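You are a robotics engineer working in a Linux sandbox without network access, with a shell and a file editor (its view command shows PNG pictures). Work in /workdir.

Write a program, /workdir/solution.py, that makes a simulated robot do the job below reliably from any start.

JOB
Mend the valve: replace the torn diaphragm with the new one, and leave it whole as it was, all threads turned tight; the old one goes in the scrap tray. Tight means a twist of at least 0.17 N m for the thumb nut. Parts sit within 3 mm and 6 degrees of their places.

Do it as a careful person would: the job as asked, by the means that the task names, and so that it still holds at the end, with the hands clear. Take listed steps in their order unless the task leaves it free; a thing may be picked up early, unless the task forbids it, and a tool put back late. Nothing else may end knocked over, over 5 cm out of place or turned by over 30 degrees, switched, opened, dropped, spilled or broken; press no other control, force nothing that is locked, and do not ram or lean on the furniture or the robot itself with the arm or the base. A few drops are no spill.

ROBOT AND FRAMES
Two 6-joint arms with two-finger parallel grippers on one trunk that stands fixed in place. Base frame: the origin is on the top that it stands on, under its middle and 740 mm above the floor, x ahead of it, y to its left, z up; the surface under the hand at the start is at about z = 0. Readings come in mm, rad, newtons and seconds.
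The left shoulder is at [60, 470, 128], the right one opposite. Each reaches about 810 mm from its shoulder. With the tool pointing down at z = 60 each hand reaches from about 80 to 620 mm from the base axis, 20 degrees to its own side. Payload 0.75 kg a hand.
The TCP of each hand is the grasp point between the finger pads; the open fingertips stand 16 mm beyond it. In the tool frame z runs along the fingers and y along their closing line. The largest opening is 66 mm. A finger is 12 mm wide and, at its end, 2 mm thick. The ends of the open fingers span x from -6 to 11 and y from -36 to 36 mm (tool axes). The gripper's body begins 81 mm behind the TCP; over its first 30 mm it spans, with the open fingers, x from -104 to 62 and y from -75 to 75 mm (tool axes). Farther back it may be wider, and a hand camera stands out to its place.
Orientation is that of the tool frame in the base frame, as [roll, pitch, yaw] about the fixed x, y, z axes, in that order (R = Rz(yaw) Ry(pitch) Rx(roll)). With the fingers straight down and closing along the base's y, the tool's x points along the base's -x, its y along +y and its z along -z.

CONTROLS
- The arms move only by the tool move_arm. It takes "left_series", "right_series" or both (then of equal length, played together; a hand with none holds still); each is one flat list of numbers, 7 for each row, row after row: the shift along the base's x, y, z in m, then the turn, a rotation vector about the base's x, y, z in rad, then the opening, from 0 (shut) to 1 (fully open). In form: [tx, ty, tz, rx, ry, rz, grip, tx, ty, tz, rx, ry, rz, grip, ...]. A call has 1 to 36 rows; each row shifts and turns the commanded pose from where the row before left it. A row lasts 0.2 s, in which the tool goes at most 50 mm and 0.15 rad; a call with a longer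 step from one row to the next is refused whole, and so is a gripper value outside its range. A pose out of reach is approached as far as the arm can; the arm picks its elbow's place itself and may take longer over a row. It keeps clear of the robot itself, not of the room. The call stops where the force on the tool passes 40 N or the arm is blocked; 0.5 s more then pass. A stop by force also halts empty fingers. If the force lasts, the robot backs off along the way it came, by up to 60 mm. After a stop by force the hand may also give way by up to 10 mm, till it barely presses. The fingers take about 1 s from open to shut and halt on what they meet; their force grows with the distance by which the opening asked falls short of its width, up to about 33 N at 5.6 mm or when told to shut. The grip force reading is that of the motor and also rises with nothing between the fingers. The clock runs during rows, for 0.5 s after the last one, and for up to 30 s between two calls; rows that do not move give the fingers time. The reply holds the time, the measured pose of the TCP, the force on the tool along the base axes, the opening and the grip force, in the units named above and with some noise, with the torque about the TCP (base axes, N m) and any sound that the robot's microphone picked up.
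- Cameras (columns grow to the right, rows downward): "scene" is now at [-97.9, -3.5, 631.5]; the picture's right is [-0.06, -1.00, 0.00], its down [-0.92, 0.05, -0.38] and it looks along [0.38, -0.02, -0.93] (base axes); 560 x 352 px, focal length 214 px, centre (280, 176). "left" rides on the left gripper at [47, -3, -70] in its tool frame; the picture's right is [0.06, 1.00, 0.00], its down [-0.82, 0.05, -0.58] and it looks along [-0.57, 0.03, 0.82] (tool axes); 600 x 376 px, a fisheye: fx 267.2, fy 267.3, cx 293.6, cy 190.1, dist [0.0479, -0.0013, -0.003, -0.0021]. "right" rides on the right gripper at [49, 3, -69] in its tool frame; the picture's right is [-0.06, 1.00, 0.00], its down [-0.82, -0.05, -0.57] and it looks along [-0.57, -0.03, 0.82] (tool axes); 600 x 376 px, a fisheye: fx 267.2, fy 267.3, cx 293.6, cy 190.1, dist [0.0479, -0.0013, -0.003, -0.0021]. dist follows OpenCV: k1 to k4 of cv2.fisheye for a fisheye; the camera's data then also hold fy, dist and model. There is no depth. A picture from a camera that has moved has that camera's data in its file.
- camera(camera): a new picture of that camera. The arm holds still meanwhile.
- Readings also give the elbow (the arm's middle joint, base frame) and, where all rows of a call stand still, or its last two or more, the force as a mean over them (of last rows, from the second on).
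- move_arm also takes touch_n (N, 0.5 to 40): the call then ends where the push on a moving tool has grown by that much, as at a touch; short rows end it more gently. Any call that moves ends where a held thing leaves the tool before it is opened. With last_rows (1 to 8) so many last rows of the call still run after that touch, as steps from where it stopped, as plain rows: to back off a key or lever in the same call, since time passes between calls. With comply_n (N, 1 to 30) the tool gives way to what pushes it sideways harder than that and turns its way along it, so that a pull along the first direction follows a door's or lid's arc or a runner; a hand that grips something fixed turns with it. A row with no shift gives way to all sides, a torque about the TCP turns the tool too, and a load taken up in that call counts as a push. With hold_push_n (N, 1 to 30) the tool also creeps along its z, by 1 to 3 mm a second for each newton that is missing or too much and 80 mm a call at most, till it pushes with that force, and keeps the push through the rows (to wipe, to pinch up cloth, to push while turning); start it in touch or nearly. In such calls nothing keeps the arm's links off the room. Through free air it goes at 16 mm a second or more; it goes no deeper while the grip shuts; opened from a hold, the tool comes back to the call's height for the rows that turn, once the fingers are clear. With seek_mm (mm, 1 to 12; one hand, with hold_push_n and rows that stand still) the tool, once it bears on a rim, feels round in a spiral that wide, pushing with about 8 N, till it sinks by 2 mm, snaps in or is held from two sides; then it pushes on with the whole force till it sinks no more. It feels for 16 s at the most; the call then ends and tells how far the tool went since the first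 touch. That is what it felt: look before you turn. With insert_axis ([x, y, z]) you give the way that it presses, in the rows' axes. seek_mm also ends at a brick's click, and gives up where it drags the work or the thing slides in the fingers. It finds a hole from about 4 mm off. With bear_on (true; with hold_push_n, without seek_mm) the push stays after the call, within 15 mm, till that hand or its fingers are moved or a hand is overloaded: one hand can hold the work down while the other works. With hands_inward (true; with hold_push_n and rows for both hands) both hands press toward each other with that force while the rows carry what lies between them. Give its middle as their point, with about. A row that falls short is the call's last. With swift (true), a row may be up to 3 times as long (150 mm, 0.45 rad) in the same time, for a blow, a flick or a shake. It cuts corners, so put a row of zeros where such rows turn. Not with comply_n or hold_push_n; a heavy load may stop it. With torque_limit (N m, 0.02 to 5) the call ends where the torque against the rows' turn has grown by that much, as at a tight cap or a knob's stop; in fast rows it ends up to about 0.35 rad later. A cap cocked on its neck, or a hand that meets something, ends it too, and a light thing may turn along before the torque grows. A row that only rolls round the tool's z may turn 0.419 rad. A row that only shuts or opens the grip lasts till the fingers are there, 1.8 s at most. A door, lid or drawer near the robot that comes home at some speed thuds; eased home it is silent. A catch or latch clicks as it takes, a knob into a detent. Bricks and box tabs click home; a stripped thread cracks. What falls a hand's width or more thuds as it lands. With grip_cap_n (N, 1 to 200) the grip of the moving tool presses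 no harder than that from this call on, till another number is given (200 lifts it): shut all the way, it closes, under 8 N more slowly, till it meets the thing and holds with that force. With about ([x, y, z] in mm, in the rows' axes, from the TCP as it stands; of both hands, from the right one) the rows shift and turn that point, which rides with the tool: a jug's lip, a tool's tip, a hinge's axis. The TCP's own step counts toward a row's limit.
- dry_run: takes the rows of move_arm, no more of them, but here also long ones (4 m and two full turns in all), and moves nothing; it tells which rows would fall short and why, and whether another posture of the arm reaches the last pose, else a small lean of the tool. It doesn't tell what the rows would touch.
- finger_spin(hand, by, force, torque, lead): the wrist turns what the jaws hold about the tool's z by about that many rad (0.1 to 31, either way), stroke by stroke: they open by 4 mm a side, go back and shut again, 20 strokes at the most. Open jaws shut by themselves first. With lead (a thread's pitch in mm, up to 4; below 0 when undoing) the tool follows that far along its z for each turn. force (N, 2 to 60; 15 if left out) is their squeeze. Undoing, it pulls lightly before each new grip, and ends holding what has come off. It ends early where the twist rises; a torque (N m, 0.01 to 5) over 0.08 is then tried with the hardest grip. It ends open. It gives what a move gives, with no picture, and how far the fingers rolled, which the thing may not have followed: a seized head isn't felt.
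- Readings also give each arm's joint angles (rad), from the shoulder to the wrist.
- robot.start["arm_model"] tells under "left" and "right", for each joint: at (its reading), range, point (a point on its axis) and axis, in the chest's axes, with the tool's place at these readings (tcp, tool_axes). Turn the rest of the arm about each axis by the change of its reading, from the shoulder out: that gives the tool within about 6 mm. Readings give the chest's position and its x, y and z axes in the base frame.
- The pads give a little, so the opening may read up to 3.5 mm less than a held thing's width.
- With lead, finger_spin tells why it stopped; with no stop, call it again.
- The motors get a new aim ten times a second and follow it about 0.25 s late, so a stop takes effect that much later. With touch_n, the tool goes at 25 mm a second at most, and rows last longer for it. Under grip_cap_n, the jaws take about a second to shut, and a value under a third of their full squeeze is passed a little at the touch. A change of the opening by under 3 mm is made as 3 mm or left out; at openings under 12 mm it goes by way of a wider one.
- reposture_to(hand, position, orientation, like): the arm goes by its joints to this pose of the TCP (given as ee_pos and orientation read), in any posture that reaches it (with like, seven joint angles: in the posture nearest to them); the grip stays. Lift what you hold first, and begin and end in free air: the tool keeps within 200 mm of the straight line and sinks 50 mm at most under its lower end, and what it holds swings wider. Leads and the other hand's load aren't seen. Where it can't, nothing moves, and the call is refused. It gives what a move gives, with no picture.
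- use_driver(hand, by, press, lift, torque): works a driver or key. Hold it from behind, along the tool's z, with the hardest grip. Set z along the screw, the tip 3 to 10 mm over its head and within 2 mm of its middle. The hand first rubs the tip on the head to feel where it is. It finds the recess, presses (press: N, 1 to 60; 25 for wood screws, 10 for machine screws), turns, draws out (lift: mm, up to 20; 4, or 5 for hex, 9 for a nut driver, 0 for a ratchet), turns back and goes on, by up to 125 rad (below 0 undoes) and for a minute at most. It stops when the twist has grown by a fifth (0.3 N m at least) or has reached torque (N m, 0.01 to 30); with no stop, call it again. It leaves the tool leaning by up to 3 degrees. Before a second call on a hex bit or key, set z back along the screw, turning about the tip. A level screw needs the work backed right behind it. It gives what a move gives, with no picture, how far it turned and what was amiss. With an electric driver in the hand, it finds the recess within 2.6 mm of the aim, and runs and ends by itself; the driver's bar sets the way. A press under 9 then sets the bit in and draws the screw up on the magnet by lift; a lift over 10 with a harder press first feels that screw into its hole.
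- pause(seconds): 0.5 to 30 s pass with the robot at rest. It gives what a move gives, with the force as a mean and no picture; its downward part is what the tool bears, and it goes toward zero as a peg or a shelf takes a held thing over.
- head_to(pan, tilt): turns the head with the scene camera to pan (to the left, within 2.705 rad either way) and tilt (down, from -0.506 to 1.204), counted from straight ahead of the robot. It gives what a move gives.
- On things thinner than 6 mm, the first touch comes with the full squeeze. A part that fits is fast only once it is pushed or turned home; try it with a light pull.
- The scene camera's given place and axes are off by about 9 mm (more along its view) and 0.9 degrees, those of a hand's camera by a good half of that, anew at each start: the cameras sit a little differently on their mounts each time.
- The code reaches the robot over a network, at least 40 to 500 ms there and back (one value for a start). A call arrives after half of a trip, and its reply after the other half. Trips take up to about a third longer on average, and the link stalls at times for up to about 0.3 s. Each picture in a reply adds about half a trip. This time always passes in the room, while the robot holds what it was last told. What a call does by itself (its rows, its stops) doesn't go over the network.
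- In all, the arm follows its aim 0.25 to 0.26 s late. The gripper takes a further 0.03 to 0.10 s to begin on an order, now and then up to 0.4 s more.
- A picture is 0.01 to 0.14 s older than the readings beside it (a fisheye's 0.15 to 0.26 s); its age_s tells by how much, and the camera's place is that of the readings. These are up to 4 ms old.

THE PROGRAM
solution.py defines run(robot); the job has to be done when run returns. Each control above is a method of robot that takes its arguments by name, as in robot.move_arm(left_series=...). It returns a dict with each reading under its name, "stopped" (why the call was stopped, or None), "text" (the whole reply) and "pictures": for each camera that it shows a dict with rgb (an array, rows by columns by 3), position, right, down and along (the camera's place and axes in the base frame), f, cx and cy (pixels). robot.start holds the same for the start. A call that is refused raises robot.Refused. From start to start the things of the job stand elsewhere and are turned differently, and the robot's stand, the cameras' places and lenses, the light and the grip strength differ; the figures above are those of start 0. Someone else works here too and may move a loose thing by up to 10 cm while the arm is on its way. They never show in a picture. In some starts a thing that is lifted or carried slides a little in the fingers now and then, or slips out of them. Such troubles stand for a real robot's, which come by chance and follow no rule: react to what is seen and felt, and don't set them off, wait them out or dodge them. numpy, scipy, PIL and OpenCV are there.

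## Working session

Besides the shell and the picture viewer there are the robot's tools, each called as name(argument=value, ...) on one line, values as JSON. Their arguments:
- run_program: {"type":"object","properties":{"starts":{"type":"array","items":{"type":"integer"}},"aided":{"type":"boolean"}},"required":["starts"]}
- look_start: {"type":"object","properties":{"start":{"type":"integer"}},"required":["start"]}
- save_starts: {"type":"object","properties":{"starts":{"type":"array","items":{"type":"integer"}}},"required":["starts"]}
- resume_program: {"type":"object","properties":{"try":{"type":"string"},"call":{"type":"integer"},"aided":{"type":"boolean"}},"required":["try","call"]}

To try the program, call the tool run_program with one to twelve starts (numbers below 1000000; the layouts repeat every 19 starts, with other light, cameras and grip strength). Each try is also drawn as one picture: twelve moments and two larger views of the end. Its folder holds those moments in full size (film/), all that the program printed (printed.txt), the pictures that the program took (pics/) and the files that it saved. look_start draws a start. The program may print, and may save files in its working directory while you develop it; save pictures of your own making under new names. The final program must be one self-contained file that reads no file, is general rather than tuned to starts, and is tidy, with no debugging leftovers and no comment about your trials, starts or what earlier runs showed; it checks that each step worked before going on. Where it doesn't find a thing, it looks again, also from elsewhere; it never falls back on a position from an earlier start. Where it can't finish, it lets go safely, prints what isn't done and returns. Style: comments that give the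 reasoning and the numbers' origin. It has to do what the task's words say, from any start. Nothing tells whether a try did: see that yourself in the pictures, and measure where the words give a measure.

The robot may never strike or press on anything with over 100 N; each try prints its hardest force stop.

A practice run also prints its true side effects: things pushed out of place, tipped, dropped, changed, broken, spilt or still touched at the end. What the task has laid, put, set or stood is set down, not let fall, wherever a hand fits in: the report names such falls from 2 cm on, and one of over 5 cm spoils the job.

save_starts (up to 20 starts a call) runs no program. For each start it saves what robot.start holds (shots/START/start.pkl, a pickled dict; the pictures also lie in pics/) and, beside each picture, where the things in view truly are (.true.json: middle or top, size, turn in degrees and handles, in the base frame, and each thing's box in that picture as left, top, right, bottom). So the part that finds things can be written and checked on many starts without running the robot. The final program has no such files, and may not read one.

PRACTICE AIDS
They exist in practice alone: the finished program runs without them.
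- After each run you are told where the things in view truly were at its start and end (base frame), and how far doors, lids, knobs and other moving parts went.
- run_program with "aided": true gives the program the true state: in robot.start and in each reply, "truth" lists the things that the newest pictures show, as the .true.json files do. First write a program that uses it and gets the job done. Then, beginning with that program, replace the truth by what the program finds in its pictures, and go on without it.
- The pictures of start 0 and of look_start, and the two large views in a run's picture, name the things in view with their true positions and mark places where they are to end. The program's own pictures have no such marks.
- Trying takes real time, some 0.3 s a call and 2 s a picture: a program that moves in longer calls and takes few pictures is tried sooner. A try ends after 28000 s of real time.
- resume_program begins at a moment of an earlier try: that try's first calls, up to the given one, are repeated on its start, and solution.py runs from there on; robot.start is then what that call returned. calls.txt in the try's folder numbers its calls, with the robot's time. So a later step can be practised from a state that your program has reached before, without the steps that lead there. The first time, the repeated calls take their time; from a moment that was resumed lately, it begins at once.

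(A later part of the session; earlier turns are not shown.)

```bash
cd /workdir/dev && cat src/70_job.py
```

```text
# --------------------------------------------------------------------- job

RECESS = 6.0  # its depth, which is the diaphragm's thickness
THREAD = 6.0  # a nut rises by this much, 1 mm a turn, and then rests loose on the stud's plain end
STROKE = 44 * DEG  # to either side; farther round, a finger would meet the solenoid
# A nut that meets the bonnet takes 0.1 N m at once and 0.004 N m more for each degree.
SNUG, TIGHT = 0.07, 0.17
TWIST_MARGIN = 0.05  # three times the error of the measured twist; near 0.3 N m the pads roll off


class Job(Handler):
    def survey(self):
        """Get the arms out of the picture and find the valve, the leaflet, the tray and the new diaphragm."""
        for arm in self.arms:
            arm.go(arm.within_reach(at_height(arm.tool, 340)))  # well over the leaflet, which is 265 mm high
            self.rest(arm)
        for view in self.overviews():
            place = best_of(sightings(view, Valve(), NUT_SEAT, (20, 20, 15, 0.01, 0.01, 0.1)), 0.55)
            if place is not None:
                break
        else:
            raise Trouble("the valve is nowhere to be seen")
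        self.head_error = place[2, 3]
        place = upright(*place[:2, 3], 0, yaw_of(place))
        TRACE("valve", place[:3, 3], yaw_of(place) / DEG, self.head_error)
        self.body = self.add(Body, place, True)
        self.bonnet = self.add(Bonnet, raised(place, BODY_TOP), True)
        self.nuts = [self.add(Nut, place @ upright(x, y, NUT_SEAT), True) for x, y in STUDS]
        self.spring = self.add(Spring, raised(place, BODY_TOP))
        self.torn = self.add(TornDiaphragm, raised(place, BODY_TOP - RECESS))
        self.new, self.tray = self.add(NewDiaphragm, self.torn.seat), self.add(Tray, place)
        leaflet = None
        for thing in (self.new, self.tray):
            thing.lose()
        for view in self.overviews():
            unseen = [thing for thing in (self.new, self.tray) if thing.lost and not self.spot(view, thing)]
            if leaflet is None:
                leaflet = best_of(leaflet_sightings(view), 0.6)
            if leaflet is not None and not unseen:
                break
        if leaflet is not None:
            self.add(Leaflet, upright(*leaflet[:2, 3], 0, yaw_of(leaflet)))
            TRACE("leaflet", (leaflet @ pose((96.5, 0, 0)))[:3, 3])
        for arm in sorted(self.arms, key=lambda arm: arm is self.arm):
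            self.calibrate(arm)

    def calibrate(self, arm):
        """Find how the hand camera sits, from the fingers, and then the arm's errors, from the valve."""
        best = 0.0
        for yaw in np.array([-70, 70, 0]) * DEG * np.sign(arm.shoulder[1]):
            self.travel(arm, pointing_down((arm.shoulder[0] + 220, arm.shoulder[1], 200), yaw, -0.3))
            shots = [(width, arm.look()) for width in map(arm.grip, (20, 50))]
            mount, share = mount_from_fingers(shots, arm.given_mount)
            TRACE("mount", arm.side, dg(between(arm.given_mount, mount)), share)
            if share > best:
                arm.mount, best = mount, share
            if best > 0.9:
                break
        here = self.body.place
        arm.opening = WIDEST
        for view in self.views_over(arm, here[:3, 3]):
            if not arm.fixes:
                view.hiding = view.fingers
                place = best_of(sightings(view, Valve(), NUT_SEAT, (10, 10, 10, 0.06, 0.06, 0.06)), 0.55)
                if place is not None:
                    arm.learn(here @ inv(same_way(place, here, Bonnet.period)) @ arm.tool)
        TRACE("calibrated", arm.joint_error / DEG, arm.stand_error[:3], dg(arm.local_error))
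        if not arm.fixes:
            raise Trouble(f"the {arm.side} hand's camera does not show the valve")

    # Turning the nuts

    def headings(self, nut):
        """The headings between which the hand can turn this nut."""
        inward = self.body.place[:3, 3] - nut.seat[:3, 3]
        middle = np.arctan2(inward[1], inward[0])
        roll = wrap(middle - self.arm.bearing(nut.seat[:3, 3] - self.arm.stand_error[:3])) + self.arm.joint_error[5]
        return middle + max(-STROKE, -MOST_ROLL - roll), middle + min(STROKE, MOST_ROLL - roll)

    def on_nut(self, nut, yaw):
        """The tool pose on a nut; its axis is set so that the nut is amid the pads in mid stroke."""
        middle = np.mean(self.headings(nut))
        hold = in_fingers(Nut.grip_height)
        return upright(*nut.place[:3, 3], middle) @ inv(hold) @ pose(turn=(0, 0, middle - yaw))

    def straddle(self, nut, yaw):
        arm, tool = self.arm, self.on_nut(nut, yaw)
        arm.opening, nut.landmark = Nut.width + 9, False
        self.travel(arm, raised(tool, 25))
        self.gauge(nut)
        tool = self.on_nut(nut, yaw)
        arm.settle(raised(tool, 16), 2 * FINE)
        arm.go(raised(tool, 1), 8)

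    def gauge(self, nut):
        """Look where a nut on its stud is; give its height over its seat, which is good to 1 mm."""
        view = self.veil(self.look(self.arm), [nut, self.body])
        place, share = best_first(fit([view], Nut, raised(nut.place, by), (1.5, 1.5, 1.5, 0.003, 0.003, 0.003))
                                  for by in (0, -3, 3))[0]
        TRACE("gauge", (nut.place - nut.seat)[:3, 3], (place - nut.seat)[:3, 3], share, TRUE(nut))
        if share < 0.35:
            nut.lose()
            raise Trouble("a nut is not on its stud")
        nut.place = pose(place[:3, 3])
        return place[2, 3] - NUT_SEAT

    def stroke(self, nut, start, angle, step=0.41, readings=1):
        """Grip the nut, turn it, open and turn back; give the twist at the end of the turn."""
        arm, tool = self.arm, self.on_nut(nut, start)
        if (abs(between(arm.tool, tool)) > FINE * (3.5, 3.5, 2, 3, 3, 4)).any():
            arm.settle(tool, FINE * (2, 2, 1.2, 2, 2, 2))
        arm.opening = 0
        stopped = arm.play([STILL] + arm.roll(angle, step), **({"torque_limit": 0.3} if angle < 0 else {}))
        turned, twist, width = wrap(yaw_of(arm.tool) - start), arm.twist_felt(readings), arm.width
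        TRACE(" stroke", nut.place[2, 3], turned / DEG, (inv(arm.tool) @ nut.place)[:3, 3], arm.width, arm.read("wrist_force"), twist, TRUE(nut)[:38])
        if abs(width - Nut.width) > 4 or norm(between(arm.tool, tool)[:3]) > 8:
            raise Trouble("the fingers came off a nut")
        nut.place = at_height(nut.place, np.clip(nut.place[2, 3] + turned / (2 * np.pi), NUT_SEAT, NUT_SEAT + THREAD))
        arm.opening = Nut.width + 8
        arm.play([STILL] + arm.roll(-turned if stopped else -angle))
        return twist

    def spin(self, nut, turns):
        """Turn a free-running nut in long strokes, anticlockwise if turns is positive."""
        start, end = self.headings(nut)[::int(np.sign(turns))]
        count = int(abs(2 * np.pi * turns / (end - start))) + 1
        for done in range(count):
            if done % 9 == 0:
                self.arm.play([STILL])
                self.gauge(nut)
            if self.stroke(nut, start, 2 * np.pi * turns / count) > 0.15 and turns < 0:
                break

    def wring(self, nut, wanted, angle, strokes):
        """Turn a nut on in short, slow strokes till it takes this twist; give the twist that it took."""
        arm, start = self.arm, np.mean(self.headings(nut)) + angle / 2
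        # The wrist's own friction shows in a turn with open fingers.
        arm.settle(self.on_nut(nut, start + 0.15), 2 * FINE)
        arm.play(arm.roll(-0.15, 0.1))
        idle, twist = arm.twist_felt(6), 0.0
        self.gauge(nut)
        for _ in range(strokes):
            arm.settle(self.on_nut(nut, start), FINE * (1.6, 1.6, 1, 2, 2, 3))
            twist = max(twist, self.stroke(nut, start, -angle, 0.1, 3) - idle)
            if twist > wanted:
                break
        TRACE("WRUNG", twist, idle)
        self.let_go(arm)
        if self.gauge(nut) > 2:
            raise Trouble("a nut is not down on the bonnet")
        nut.place, nut.landmark = nut.seat, True
        return twist

    def unscrew(self, nut):
        arm, (start, end) = self.arm, self.headings(nut)
        turns = max(NUT_SEAT + THREAD - nut.place[2, 3], 0) + 0.3
        self.straddle(nut, start)
        for _ in range(8):
            self.spin(nut, turns)
            tool = self.on_nut(nut, (start + end) / 2)
            arm.go(tool)
            turns = max(THREAD - self.gauge(nut), 0.7)
            if turns > 1.5:
                continue
            tool = self.on_nut(nut, (start + end) / 2)
            self.close_on(arm, nut, tool)
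            # A nut that still hangs on its thread holds the hand back by 2 N for each mm.
            for _ in range(4):
                arm.play([np.r_[0, 0, 2, 0, 0, 0]] * 2 + [STILL])
                if arm.read("wrist_force")[2] < -13:
                    break
            else:
                arm.go(raised(tool, 25), 5)
                self.look(arm)
                return
            arm.go(tool, 5)
            arm.load = None
            arm.grip(Nut.width + 8)
        raise Trouble("a nut does not come off")

    # The steps. Each can be begun again from wherever a mishap has left its part.

    def remove(self, thing):
        if thing.shape is Nut and thing.seated and not self.arm.load:
            self.unscrew(thing)
        self.park(self.fetch(thing))
        if thing.lost:
            self.find(thing)

    def find_tray(self, arm):
        last = self.tray.place[:3, 3]
        views = itertools.chain([self.overview()], self.views_over(arm, last, 150), self.overviews())
        if not any(self.spot(view, self.tray) for view in views):
            raise Trouble("the scrap tray is nowhere to be seen")
        return raised(self.tray.place, Tray.floor)

    def scrap(self, torn):
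        arm = self.fetch(torn, self.find_tray(self.working or self.arm))
        tool = self.carrying(arm, raised(self.tray.place, Tray.floor))
        spot = tool @ self.footing(arm)
        self.travel(arm, raised(tool, 35))
        if not self.measure(self.look(arm), self.tray):
            raise Trouble("the scrap tray is not where it was")
        self.set_down(arm, upright(*raised(self.tray.place, Tray.floor)[:3, 3], yaw_of(spot)))
        torn.found_at(upright(*torn.place[:2, 3], Tray.floor))
        view = self.veil(self.look(arm), [torn])
        disc = apply(inv(view.pose) @ torn.place, drum(20, 5, 6).corners)
        if sample(view.classes, np.array([RED]), view.project(disc[view.clear(disc)])[None]).mean() > 0.4:
            torn.lose()
            raise Trouble("the torn diaphragm is not in the tray")

    def fit_diaphragm(self, new):
        if not any(arm.load for arm in self.arms) and tilt_of(new.place) == 0:
            self.spot(self.overview(), new)
        self.mate(self.fetch(new, new.seat), new.seat, RECESS)
        new.landmark = True

    def fit_spring(self, spring):
        self.mate(self.fetch(spring), at_height(self.new.place, BODY_TOP), NewDiaphragm.height - RECESS)

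    def fit_bonnet(self, bonnet):
        self.mate(self.fetch(bonnet), bonnet.seat, STUD_TOP - BODY_TOP, (0.0,))
        bonnet.landmark = True

    def fit_nut(self, nut):
        # The long strokes have to end before the nut bears, or they would throw the hand off it.
        turns = nut.place[2, 3] - NUT_SEAT - 1.2
        if self.arm.load or not nut.seated:
            arm, seat = self.fetch(nut), raised(nut.seat, THREAD)
            self.mate(arm, seat, STUD_TOP - seat[2, 3], [np.mean(self.headings(nut)) - yaw_of(seat @ inv(arm.hold))])
            nut.place, turns = seat, THREAD - 0.3
        self.straddle(nut, self.headings(nut)[1])
        if turns > 0:
            self.spin(nut, -turns)
        if self.wring(nut, SNUG, 32 * DEG, 24) < SNUG:
            raise Trouble("a nut does not come to bear")

    def tighten(self, nut):
        self.straddle(nut, np.mean(self.headings(nut)))
        if self.wring(nut, TIGHT + TWIST_MARGIN, 18 * DEG, 8) < TIGHT:
            raise Trouble("a nut does not get tight")

    def steps(self):
        def each_nut(words, step):
            return [(f"{words} nut {number}", step, nut) for number, nut in enumerate(self.nuts, 1)]

        return [*each_nut("take off", self.remove),
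                ("lift off the bonnet", self.remove, self.bonnet),
                ("take out the spring", self.remove, self.spring),
                ("put the torn diaphragm in the scrap tray", self.scrap, self.torn),
                ("put in the new diaphragm", self.fit_diaphragm, self.new),
                ("put back the spring", self.fit_spring, self.spring),
                ("put back the bonnet", self.fit_bonnet, self.bonnet),
                *each_nut("screw on", self.fit_nut),
                *each_nut("tighten", self.tighten)]

    def persist(self, step, thing):
        """Do a step; after a mishap, get the hand clear and begin it again."""
        for tries_left in reversed(range(7)):
            try:
                if thing.lost:
                    self.find(thing)
                return step(thing)
            except Trouble as trouble:
                if not tries_left:
                    raise
                print(f"Trying again: {trouble}.")
                TRACE("TROUBLE", trouble)
                self.back_off()

    def back_off(self):
        arm = self.working
        with contextlib.suppress(Trouble):
            if arm and arm.load:
                arm.go(arm.within_reach(raised(arm.tool, 25)), 5)
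            elif arm:
                self.let_go(arm)

    def withdraw(self):
        """Put down whatever is still held, and take the hand away."""
        arm = self.working
        if arm and arm.load:
            with contextlib.suppress(Trouble):
                self.park(arm)
        if arm:
            with contextlib.suppress(Trouble):
                if arm.load:
                    arm.lower(0, arm.tool[2, 3])
                if arm.opening == 0:
                    self.let_go(arm)
                self.rest(arm)


def run(robot):
    job, undone = Job(robot), ["all of the job"]
    try:
        job.survey()
        undone = [words for words, _, _ in job.steps()]
        for _, step, thing in job.steps():
            job.persist(step, thing)
            undone.pop(0)
        print("The valve is mended.")
    except (Trouble, robot.Refused) as trouble:
        print(f"Giving up: {trouble}. Not done: {', '.join(undone)}.")
    job.withdraw()
```

```bash
cd /workdir/dev && cat src/50_bench.py src/60_handling.py
```

```text
# ------------------------------------------------------------------- bench

# The hand behind the fingers, in the tool frame: rail, housing, camera and wrist.
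HAND = [block((-30, 30), (-75, 75), (-111, -81)), block((-104, 62), (-40, 40), (-150, -90)),
        block((25, 76), (-25, 25), (-120, -55)), block((-35, 35), (-35, 35), (-235, -111))]
TOP = block((-1000, 1000), (-1000, 1000), (-100, 0))
PINCH = np.array([3.3, 0, 13.5])  # the pads meet at their ends; this is the middle of that patch in the tool frame
STANDING = (6, 6, 2, 0.02, 0.02, 0.1)  # how far a thing may be from where it is expected
ROUND = np.arange(0, 360, 15) * DEG


class Thing:
    def __init__(self, shape, place, landmark=False):
        self.shape, self.place, self.seat = shape, place, place
        self.landmark = landmark  # it is part of the valve now, and so helps to tell where the valve is
        self.lost = False

    @property
    def seated(self):
        return not self.lost and norm((self.place - self.seat)[:3, 3]) < 9

    @property
    def grip(self):
        """The height and width at which it is taken: an upturned diaphragm offers only its rim."""
        if issubclass(self.shape, NewDiaphragm) and tilt_of(self.place) > 100 * DEG:
            return self.shape.middle, 55.0
        return self.shape.grip_height, self.shape.width

    def lose(self):
        self.place, self.lost, self.landmark = upright(*self.place[:2, 3], 0, yaw_of(self.place)), True, False

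    def found_at(self, place):
        """Note its place, with no tilt if it about stands, and if it is round, with its y axis level."""
        if self.shape is Spring and tilt_of(place) > 100 * DEG:  # its ends are alike
            place = place @ pose((0, 0, Spring.height), (0, np.pi, 0))
        if tilt_of(place) < 4 * DEG:
            place = same_way(upright(*place[:3, 3], yaw_of(place)), self.place, self.shape.period)
        elif not self.shape.period:
            place = pose(place[:3, 3]) @ tipped(np.arctan2(place[1, 2], place[0, 2]), tilt_of(place))
        self.place, self.lost = place, False


def in_fingers(grip_height, lean=0.0):
    """Where a part is in the tool frame when it is gripped with the fingers at this angle to its axis."""
    return inv(pointing_down((0, 0, grip_height), 0, lean) @ pose(-PINCH))


def same_way(place, like, period):
    """The place, turned by whole periods to the heading nearest to that of another."""
    turn = yaw_of(inv(place) @ like)
    return place @ upright(0, 0, 0, turn - wrap(turn, period) if period else turn)


class Bench:
    """What stands where, and how to see it and get to it. The valve as first seen fixes the frame."""

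    def __init__(self, robot):
        self.robot = robot
        self.arms = [Arm(robot, "left"), Arm(robot, "right")]
        self.things = [Thing(Stand, np.eye(4))]
        self.body = None
        self.head_error = 0.0  # by how much the scene camera's given place is too high
        self.working = None  # the arm that is away from its rest

    def add(self, shape, place, landmark=False):
        self.things.append(Thing(shape, place, landmark))
        return self.things[-1]

    def nearest_arm(self, point):
        return min(self.arms, key=lambda arm: norm(arm.shoulder - point))

    # Getting about

    def gaps(self, arm, tool, opening, ignored=()):
        """The gaps between the hand with its load at this pose and everything near it."""
        own = [(tool, solid) for solid in HAND + finger_solids(round(opening))]
        if arm.load:
            own += [(tool @ arm.hold, solid) for solid in arm.load.shape.solids if arm.load not in ignored]
        others = [(np.eye(4), TOP)] + [(thing.place, solid) for thing in self.things for solid in thing.shape.solids
                                       if thing is not arm.load and thing not in ignored]
        corners = np.vstack([apply(place, solid.corners) for place, solid in own])
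        gaps = [100.0]
        for there, other in others:
            back = inv(there)
            if other.gap(apply(back, corners)) < 25:
                gaps += [max(other.gap(apply(back @ place, solid.corners)),
                             solid.gap(apply(inv(place) @ there, other.corners))) for place, solid in own]
        return np.array(gaps)

    def best_tool(self, arm, thing, place, hold, turns=ROUND, rise=55):
        """Of the tool poses that hold the thing at this place, turned any of these ways, the roomiest.

        Gives its cost too, which is infinite if none will do.
        """
        best, least = None, np.inf
        for turn in turns:
            tool = place @ upright(0, 0, 0, turn) @ inv(hold)
            cost = 20 * abs(arm.heading(tool) - arm.bearing(tool[:3, 3])) + 3000 * abs(tool[2, 1])  # level jaws
            if cost < least and arm.reaches(raised(tool, rise)):
                gaps = self.gaps(arm, tool, min(thing.grip[1] + 14, WIDEST), [thing])
                cost += (np.maximum(25 - gaps, 0) ** 2).sum() + 20 * (np.maximum(6 - gaps, 0) ** 2).sum()
                if gaps.min() > 1 and cost < least:
                    best, least = tool, cost
        return best, least

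    def crossing(self, arm, start, end):
        """The two poses at the lowest height at which the hand and its load get from one to the other."""
        lowest = max(start[2, 3], end[2, 3])
        if norm((end - start)[:2, 3]) > 30:  # over anything low that may have been moved into the way
            lowest = max(lowest, 35 + (arm.hold[2, 3] if arm.load else TIPS))
        for height in np.arange(lowest, 450, 10):
            ends = [arm.within_reach(at_height(tool, height)) for tool in (start, end)]
            if all(self.gaps(arm, tool, max(arm.opening, arm.width)).min() > 12 for tool in arm.path(*ends, 25)):
                return ends
        raise Trouble("there is no clear way for the hand")

    def route(self, arm, target):
        """Up, across and down. A load rises or sinks beside the higher end, so that it has little to fall."""
        here = arm.tool
        routes = [[here, *self.crossing(arm, here, target), target]]
        if arm.load and abs((target - here)[2, 3]) > 40:
            low, high = sorted((here, target), key=lambda tool: tool[2, 3])
            for angle in ROUND[::3]:
                aside = (60 + arm.load.shape.radius) * np.array([np.cos(angle), np.sin(angle), 0])
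                via = pose(aside) @ at_height(high, low[2, 3])
                if arm.reaches(via):
                    with contextlib.suppress(Trouble):
                        routes.append([here, *self.crossing(arm, here, via), *self.crossing(arm, via, target), target])
        return min(routes, key=lambda poses: sum(norm(between(a, b) * (1, 1, 1, 150, 150, 150)) * (a + b)[2, 3] ** 2
                                                 for a, b in zip(poses, poses[1:])))

    def travel(self, arm, target):
        if self.working not in (None, arm):
            self.rest(self.working)
        self.working = arm
        arm.recall(arm.posture(target))
        stops = self.route(arm, target)[1:]
        TRACE("travel", arm.side, target[:3, 3], yaw_of(target) / DEG, "heights", [round(s[2, 3]) for s in stops])
        if stops[-2][2, 3] > target[2, 3] + 30:  # where the reach has drawn the hand in, the end is still upright
            stops.insert(-1, arm.within_reach(raised(target, 20)))
        for stop in stops:
            way = between(arm.tool, stop)
            if (abs(way) > 6 * FINE).any():
                arm.go(stop, 30 if norm(way[:2]) > abs(way[2]) else 15)

    def rest(self, arm):
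        self.travel(arm, pointing_down((arm.shoulder[0] + 220, arm.shoulder[1], 330), 0))
        self.working = None

    def free_spots(self, thing, near):
        """Points on the bare bench where a thing could wait: first those with room all round, near ones first."""
        view, step = self.overview(), 5
        grid = np.stack(np.meshgrid(np.arange(-100, 560, step), np.arange(-500, 500, step), 0), -1)[:, :, 0]
        bare = cv2.remap(view.bare.astype(np.uint8), view.pixels(grid).astype(np.float32), None, cv2.INTER_NEAREST)
        for other in self.things:
            for solid in other.shape.solids if other is not thing else ():
                cells = (apply(other.place, solid.corners) - grid[0, 0])[:, :2] / step
                cv2.fillConvexPoly(bare, cv2.convexHull(cells.round().astype(np.int32)), 0)
        room = (cv2.distanceTransform(bare, cv2.DIST_L2, 5) * step - thing.shape.radius)[::4, ::4]
        for least, most in ((38, np.inf), (22, 38), (10, 22)):
            yield from sorted(grid[::4, ::4][(least < room) & (room <= most)], key=lambda p: norm(p - near))[:80]

    # Looking

    def overview(self):
        view = View(self.robot.camera(camera="scene")["pictures"]["scene"])
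        view.pose = raised(view.pose, -self.head_error)
        return view

    def overviews(self):
        """Pictures from the head, with the arms out of the way: straight ahead first, then from elsewhere."""
        if self.working:
            self.rest(self.working)
        for pan, tilt in ((0, 1.1), (0.6, 1.0), (-0.6, 1.0), (0, 0.8), (0, 1.2)):
            self.robot.head_to(pan=pan, tilt=tilt)
            yield self.overview()

    def views_over(self, arm, point, distance=200):
        """Hand camera pictures of a point from three sides."""
        for yaw in arm.bearing(point) + np.array([-55, 0, 55]) * DEG:
            # The fingers leave free what lies within 35 degrees of straight under the camera.
            back = 0.38 * distance - 20
            tool = pointing_down(point + (-back * np.cos(yaw), -back * np.sin(yaw), distance), yaw)
            try:
                tool = self.crossing(arm, tool, tool)[0]
            except Trouble:
                continue
            if norm((tool[:3, 3] - arm.shoulder)[:2]) > 150:
                self.travel(arm, tool)
                yield self.look(arm)

    def veil(self, view, sought):
        """Tell the view what may stand in front of the sought things."""
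        back = inv(view.pose)
        view.hiding = view.fingers + [(back @ thing.place, solid) for thing in self.things
                                      if thing not in sought and not thing.lost for solid in thing.shape.solids]
        return view

    def look(self, arm, at_load=True):
        """A hand camera picture. If it shows enough of the valve, the arm learns from it where it is."""
        landmarks = [thing for thing in self.things if thing.landmark]
        view, here = self.veil(arm.look(), landmarks), self.body.place
        valve = Assembly([(thing.shape, inv(here) @ thing.place) for thing in landmarks])
        count = len(visible_outline(view, valve, here))
        if count > 85 and norm(view.pose[:3, 3] - here[:3, 3]) < 380:
            spread = np.array([2, 2, 2, 0.01, 0.01, 0.01]) * (1 if len(arm.fixes) > 2 else 3)
            place, share = best_first(fit([view], valve, guess, spread)
                                      for guess in (here, search(view, valve, here, 12)))[0]
            TRACE("aim", arm.side, dg(between(arm.tool, here @ inv(place) @ arm.tool)), share, count)
            if share > 0.55:
                arm.learn(here @ inv(place) @ arm.tool)
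                view.pose = arm.tool @ arm.mount
        if arm.load and at_load:
            self.check_hold(arm, view)
        KEEP("view", view.pose, arm.mount, arm.width, [(t.shape.__name__, t.place) for t in self.things])
        return view

    def check_hold(self, arm, view):
        """Measure how the load sits in the fingers: they centre it sideways, but it may slide or pivot."""
        outside, view.pose, view.hiding = view.pose, arm.mount, view.fingers
        shape = arm.load.shape
        # Rubber looks up to a fifth narrower while it is squeezed.
        squashes = np.arange(0.8, 1.01, 0.025) if issubclass(shape, NewDiaphragm) else (1,)
        hold, share = best_first(fit([view], Assembly([(shape, np.diag([1, squash, 1, 1]))]), arm.hold,
                                     (2, 1, 2, 0.02, 0.03, 0.02)) for squash in squashes)[0]
        TRACE("hold", shape.name, dg(between(arm.hold, hold)), share, hold[:3, 3], TRUE(arm.load))
        if share > 0.4:
            arm.hold = hold
        view.pose, arm.load.place = outside, arm.tool @ arm.hold

    def measure(self, view, thing):
        """Renew a thing's place from a picture, if it still lies about where and how it did."""
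        shape = thing.shape
        self.veil(view, [thing])
        yaws = np.arange(-12, 13, 4) * DEG if shape.period else (0.0,)
        place, share = best_first(fit([view], shape, guess, STANDING)
                                  for guess in (thing.place, search(view, shape, thing.place, 20, yaws)))[0]
        TRACE("measure", shape.name, dg(between(thing.place, place)), share, place[:3, 3], TRUE(thing))
        found = share > 0.5 and abs((place - thing.place)[2, 3]) < 3.5  # an upturned nut's head is 5 mm lower
        if found:
            thing.found_at(place)
        return found

    def spot(self, view, thing):
        """Look anywhere in a picture for a thing that stands on the bench and has no like."""
        place = best_of(sightings(self.veil(view, [thing]), thing.shape, 8), 0.7)
        if place is not None:
            thing.found_at(at_height(place, 0))
            TRACE("spot", thing.shape.name, place[:3, 3])
        return place is not None

    def patches(self, view, thing):
        """Where patches of a thing's colour and size show on the bench or the valve, near ones first."""
        shape, eye, points = thing.shape, view.pose[:3, 3], []
        view.hiding = view.fingers
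        for blob in view.blobs(shape.colour, 8)[:40]:
            point = view.on_level(blob.mean(0), 0)
            hits = [(solid.entry(apply(back, eye), apply(back, [point]), 8 * (other.shape is shape))[0], other.shape)
                    for other in self.things if not other.lost
                    for back in [inv(other.place)] for solid in other.shape.solids]
            way, under = min(hits + [(1, None)], key=lambda hit: hit[0])
            point = eye + way * (point - eye)
            size = len(blob) * (norm(point - eye) / view.focal[0] / shape.radius) ** 2 / np.pi
            # The leaflet's drawings, the other nuts and the solenoid's band have the parts' colours too.
            if (under not in (Leaflet, Stand, shape) and point[2] < 105 and 0.2 < size < 3.5
                    and view.clear(apply(inv(view.pose), [point]))[0] and norm(point - thing.place[:3, 3]) < 500):
                points.append(point)
        return sorted(points, key=lambda point: norm(point - thing.place[:3, 3]))

    def examine(self, thing, point):
        """Look closely at a point; if the thing is there, work out how it lies."""
        shape, arm = thing.shape, self.nearest_arm(point)
        arm.opening = WIDEST
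        views = list(self.views_over(arm, point, 60 + 1.2 * shape.radius))
        loose, fits = (8, 8, 8, 0.3, 0.3, 0.3), []
        for view in views:
            seen = [other for other in self.patches(view, thing) if norm((other - point)[:2]) < 25 + shape.radius]
            self.veil(view, [thing])
            for ground, tilt, yaw in itertools.product(seen[:2], ROUND[:13:3], ROUND[::2]):
                guess = tipped(yaw, tilt) @ pose((0, 0, -shape.middle))
                ray = view.pose[:3, 3] - ground
                guess = pose(ground - ray / ray[2] * corners_of(shape, guess)[:, 2].min()) @ guess
                fits.append(fit([view], shape, guess, loose, (12, 8, 5, 3)))
        fits = best_first(fit(views, shape, guess, loose) for guess, _ in best_first(fits)[:40])
        TRACE("examine", shape.name, point, [(p[:3, 3], round(tilt_of(p) / DEG), round(s, 2)) for p, s in fits[:1]])
        place = best_of(fits, 0.5)
        if place is not None:
            thing.found_at(place)
            TRACE("   is", thing.place[:3, 2], TRUE(thing))
        return place is not None

    def find(self, thing):
        """Look for a lost part: with a hand from over where it was last, then from the head."""
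        last, examined = thing.place[:3, 3], []
        arm = self.nearest_arm(last)
        arm.opening = WIDEST
        for view in itertools.chain(self.views_over(arm, last), self.overviews()):
            new = [point for point in self.patches(view, thing) if all(norm(point - old) > 30 for old in examined)]
            for point in new[:2]:
                examined.append(point)
                if self.examine(thing, point):
                    return
        raise Trouble(f"the {thing.shape.name} is nowhere to be seen")


# ---------------------------------------------------------------- handling

class Handler(Bench):
    """Taking parts, putting them by, and putting them into their seats."""

    @property
    def arm(self):
        """The arm that works on the valve."""
        return self.nearest_arm(self.body.place[:3, 3])

    def carrier(self, thing, places, arms, leans):
        """The arm and the hold, with the least of these leans, that suit a thing at all these places."""
        for lean in leans:
            holds = [in_fingers(thing.grip[0], angle) for angle in {lean, -lean}]
            plans = [(sum(self.best_tool(arm, thing, place, hold)[1] for place in places) + 300 * (arm is not self.arm),
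                      arm, hold) for arm in arms for hold in holds]
            cost, arm, hold = min(plans, key=lambda plan: plan[0])
            if cost < np.inf:
                TRACE("carrier", arm.side, lean / DEG, cost)
                return arm, hold
        return None

    def reach_for(self, arm, thing, hold):
        """Bring the open fingers over a thing and look again; give the pose that grips it."""
        arm.opening = min(thing.grip[1] + 14, WIDEST)
        for _ in range(3):
            expected = thing.place
            tool, _ = self.best_tool(arm, thing, expected, hold)
            if tool is None:
                break
            above = corners_of(thing.shape, expected)[:, 2].max() + 18 - apply(tool, PINCH)[2]
            self.travel(arm, raised(tool, above))
            view = self.look(arm)
            if not (thing.seated or self.measure(view, thing)):
                break
            off = apply(thing.place - expected, (0, 0, thing.grip[0]))
            if norm(off) < 8:
                return pose(off) @ tool
        thing.lose()
        raise Trouble(f"the {thing.shape.name} is not where it was")

    def close_on(self, arm, thing, tool):
        """Go down around a thing and shut the fingers on it."""
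        arm.settle(at_height(tool, arm.tool[2, 3]), 3 * FINE)
        arm.go(raised(tool, 1), 8)
        arm.settle(tool, 1.5 * FINE)
        hold = inv(arm.tool) @ (thing.place if thing.shape.period else same_way(thing.place, arm.tool, 0))
        width = arm.grip(0)
        TRACE("closed", thing.shape.name, arm.width, arm.read("wrist_force"), dg(between(arm.tool, tool)))
        if abs(width - thing.grip[1]) > max(3.5, 0.2 * thing.grip[1]):
            raise Trouble(f"the fingers did not get hold of the {thing.shape.name}")
        arm.load, arm.hold, thing.landmark = thing, pose((0, -apply(hold, (0, 0, thing.grip[0]))[1], 0)) @ hold, False

    def let_go(self, arm):
        """Open the fingers and rise clear of what they held."""
        top = corners_of(arm.load.shape, arm.load.place)[:, 2].max() if arm.load else arm.tool[2, 3]
        arm.load = None
        arm.grip(min(arm.width + 12, WIDEST))
        arm.go(arm.within_reach(raised(arm.tool, top + 25 - apply(arm.tool, PINCH)[2])), 10)

    def take(self, thing, arm, hold):
        self.close_on(arm, thing, self.reach_for(arm, thing, hold))
        arm.go(raised(arm.tool, 35), 5)
        self.look(arm)

    def park(self, arm):
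        """Set the load down on the bench, as nearly upright as the hand's lean allows."""
        thing = arm.load
        lean = np.arctan2(-arm.hold[0, 2], -arm.hold[2, 2])
        near = 0.5 * thing.place[:3, 3] + 0.35 * self.body.place[:3, 3] + 0.15 * self.arm.shoulder
        for spot in self.free_spots(thing, near):
            spot = upright(*spot, yaw_of(thing.place))
            # The bonnet keeps its heading, so that the wrist can bring it back the same way round.
            turns = (0.0,) if thing.shape.period and abs(lean) < 10 * DEG else ROUND
            tool, cost = self.best_tool(arm, thing, spot, self.footing(arm), turns, 80)
            if cost < 3000 and self.arm.reaches(pointing_down(spot[:3, 3] + (0, 0, 100), self.arm.bearing(spot[:3, 3]))):
                break
        else:
            raise Trouble(f"there is no room for the {thing.shape.name} on the bench")
        spot = tool @ self.footing(arm)
        self.travel(arm, raised(tool, 20))
        self.look(arm)
        self.set_down(arm, spot)
        thing.found_at(upright(*thing.place[:2, 3], 0, yaw_of(thing.place)))
        if abs(lean) > MOST_LEAN + 20 * DEG or not self.measure(self.look(arm), thing):
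            thing.lose()

    @staticmethod
    def footing(arm):
        """The level frame under the load's lowest point as it will be set down, in the tool frame."""
        lean = np.arctan2(-arm.hold[0, 2], -arm.hold[2, 2])
        tool = pointing_down((0, 0, 0), 0, np.clip(lean, -MOST_LEAN, MOST_LEAN))
        place = tool @ arm.hold
        return inv(tool) @ upright(*place[:2, 3], corners_of(arm.load.shape, place)[:, 2].min(), yaw_of(place))

    def set_down(self, arm, spot):
        arm.settle(raised(spot, 8) @ inv(self.footing(arm)), 3 * FINE)
        height = (arm.tool @ self.footing(arm) - spot)[2, 3]
        arm.lower(height - 4, height + 7)
        self.let_go(arm)

    def rearrange(self, thing):
        """Move a part that lies badly, with whichever hand can. Each time rights it by twice the hand's lean."""
        least = max(tilt_of(thing.place) - MOST_LEAN, 0)
        plan = self.carrier(thing, [thing.place], self.arms, least + np.arange(0, 85, 7) * DEG)
        if not plan:
            raise Trouble(f"neither hand can get at the {thing.shape.name}")
        self.take(thing, *plan)
        self.park(plan[0])

    def fetch(self, thing, destination=None):
        """Get a part into a hand, wherever and however it lies; give that arm.

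        Given a destination, either arm may do, leaning as far as it must to reach both ends.
        """
        for _ in range(6):
            for arm in self.arms:
                if arm.load is thing:
                    return arm
            if thing.lost:
                self.find(thing)
            if destination is None:
                plan = self.carrier(thing, [thing.place], [self.arm], [0.0])
            else:
                plan = self.carrier(thing, [thing.place, destination], self.arms, np.arange(0, 41, 8) * DEG)
            if plan:
                self.take(thing, *plan)
            else:
                self.rearrange(thing)
        raise Trouble(f"the {thing.shape.name} does not come to stand upright")

    def carrying(self, arm, place, turns=ROUND):
        """The tool pose that has the load at a place."""
        tool, _ = self.best_tool(arm, arm.load, place, arm.hold, turns, 35)
        if tool is None:
            name = arm.load.shape.name
            self.park(arm)
            raise Trouble(f"the hand could not bring the {name} to its place as it held it")
        return tool

    def mate(self, arm, seat, depth, turns=ROUND):
        """Lower the load onto its seat, which it enters depth mm higher up, and let go of it there."""
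        thing = arm.load
        tool = self.carrying(arm, seat, turns)
        seat = tool @ arm.hold

        def height():
            return thing.place[2, 3] - seat[2, 3]

        # From a little farther on, the camera sees the load and its seat apart.
        self.travel(arm, arm.within_reach(raised(tool @ pose((-15, 0, 0)), depth + 20)))
        self.look(arm)
        arm.go(raised(seat, depth + 8) @ inv(arm.hold), 10)
        arm.settle(raised(seat, depth + 3) @ inv(arm.hold), tries=6)
        arm.lower(height() - depth - 2, height() - depth + 4)
        TRACE("MOUTH", thing.shape.name, dg(between(seat, thing.place)), TRUE(thing))
        if height() > depth - 3:  # the fits have only about 1 mm of play, so it may bear on the rim
            arm.play([STILL] * 2, hold_push_n=5, seek_mm=4, insert_axis=[0, 0, -1])
        elif depth > 10:
            arm.go(raised(seat, 5) @ inv(arm.hold), 3)
        arm.lower(height() - 2, height() + 2)
        TRACE("SEAT", dg(between(seat, thing.place)), arm.read("wrist_force"), TRUE(thing))
        if height() > 2.5:
            self.look(arm)  # it may have slid up between the fingers instead
        if height() > 2.5:
            raise Trouble(f"the {thing.shape.name} did not go into its place")
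        self.let_go(arm)
        thing.place = seat
        if not self.measure(self.look(arm), thing) or norm((thing.place - seat)[:3, 3]) > 4:
            thing.lose()
            raise Trouble(f"the {thing.shape.name} did not stay in its place")
```

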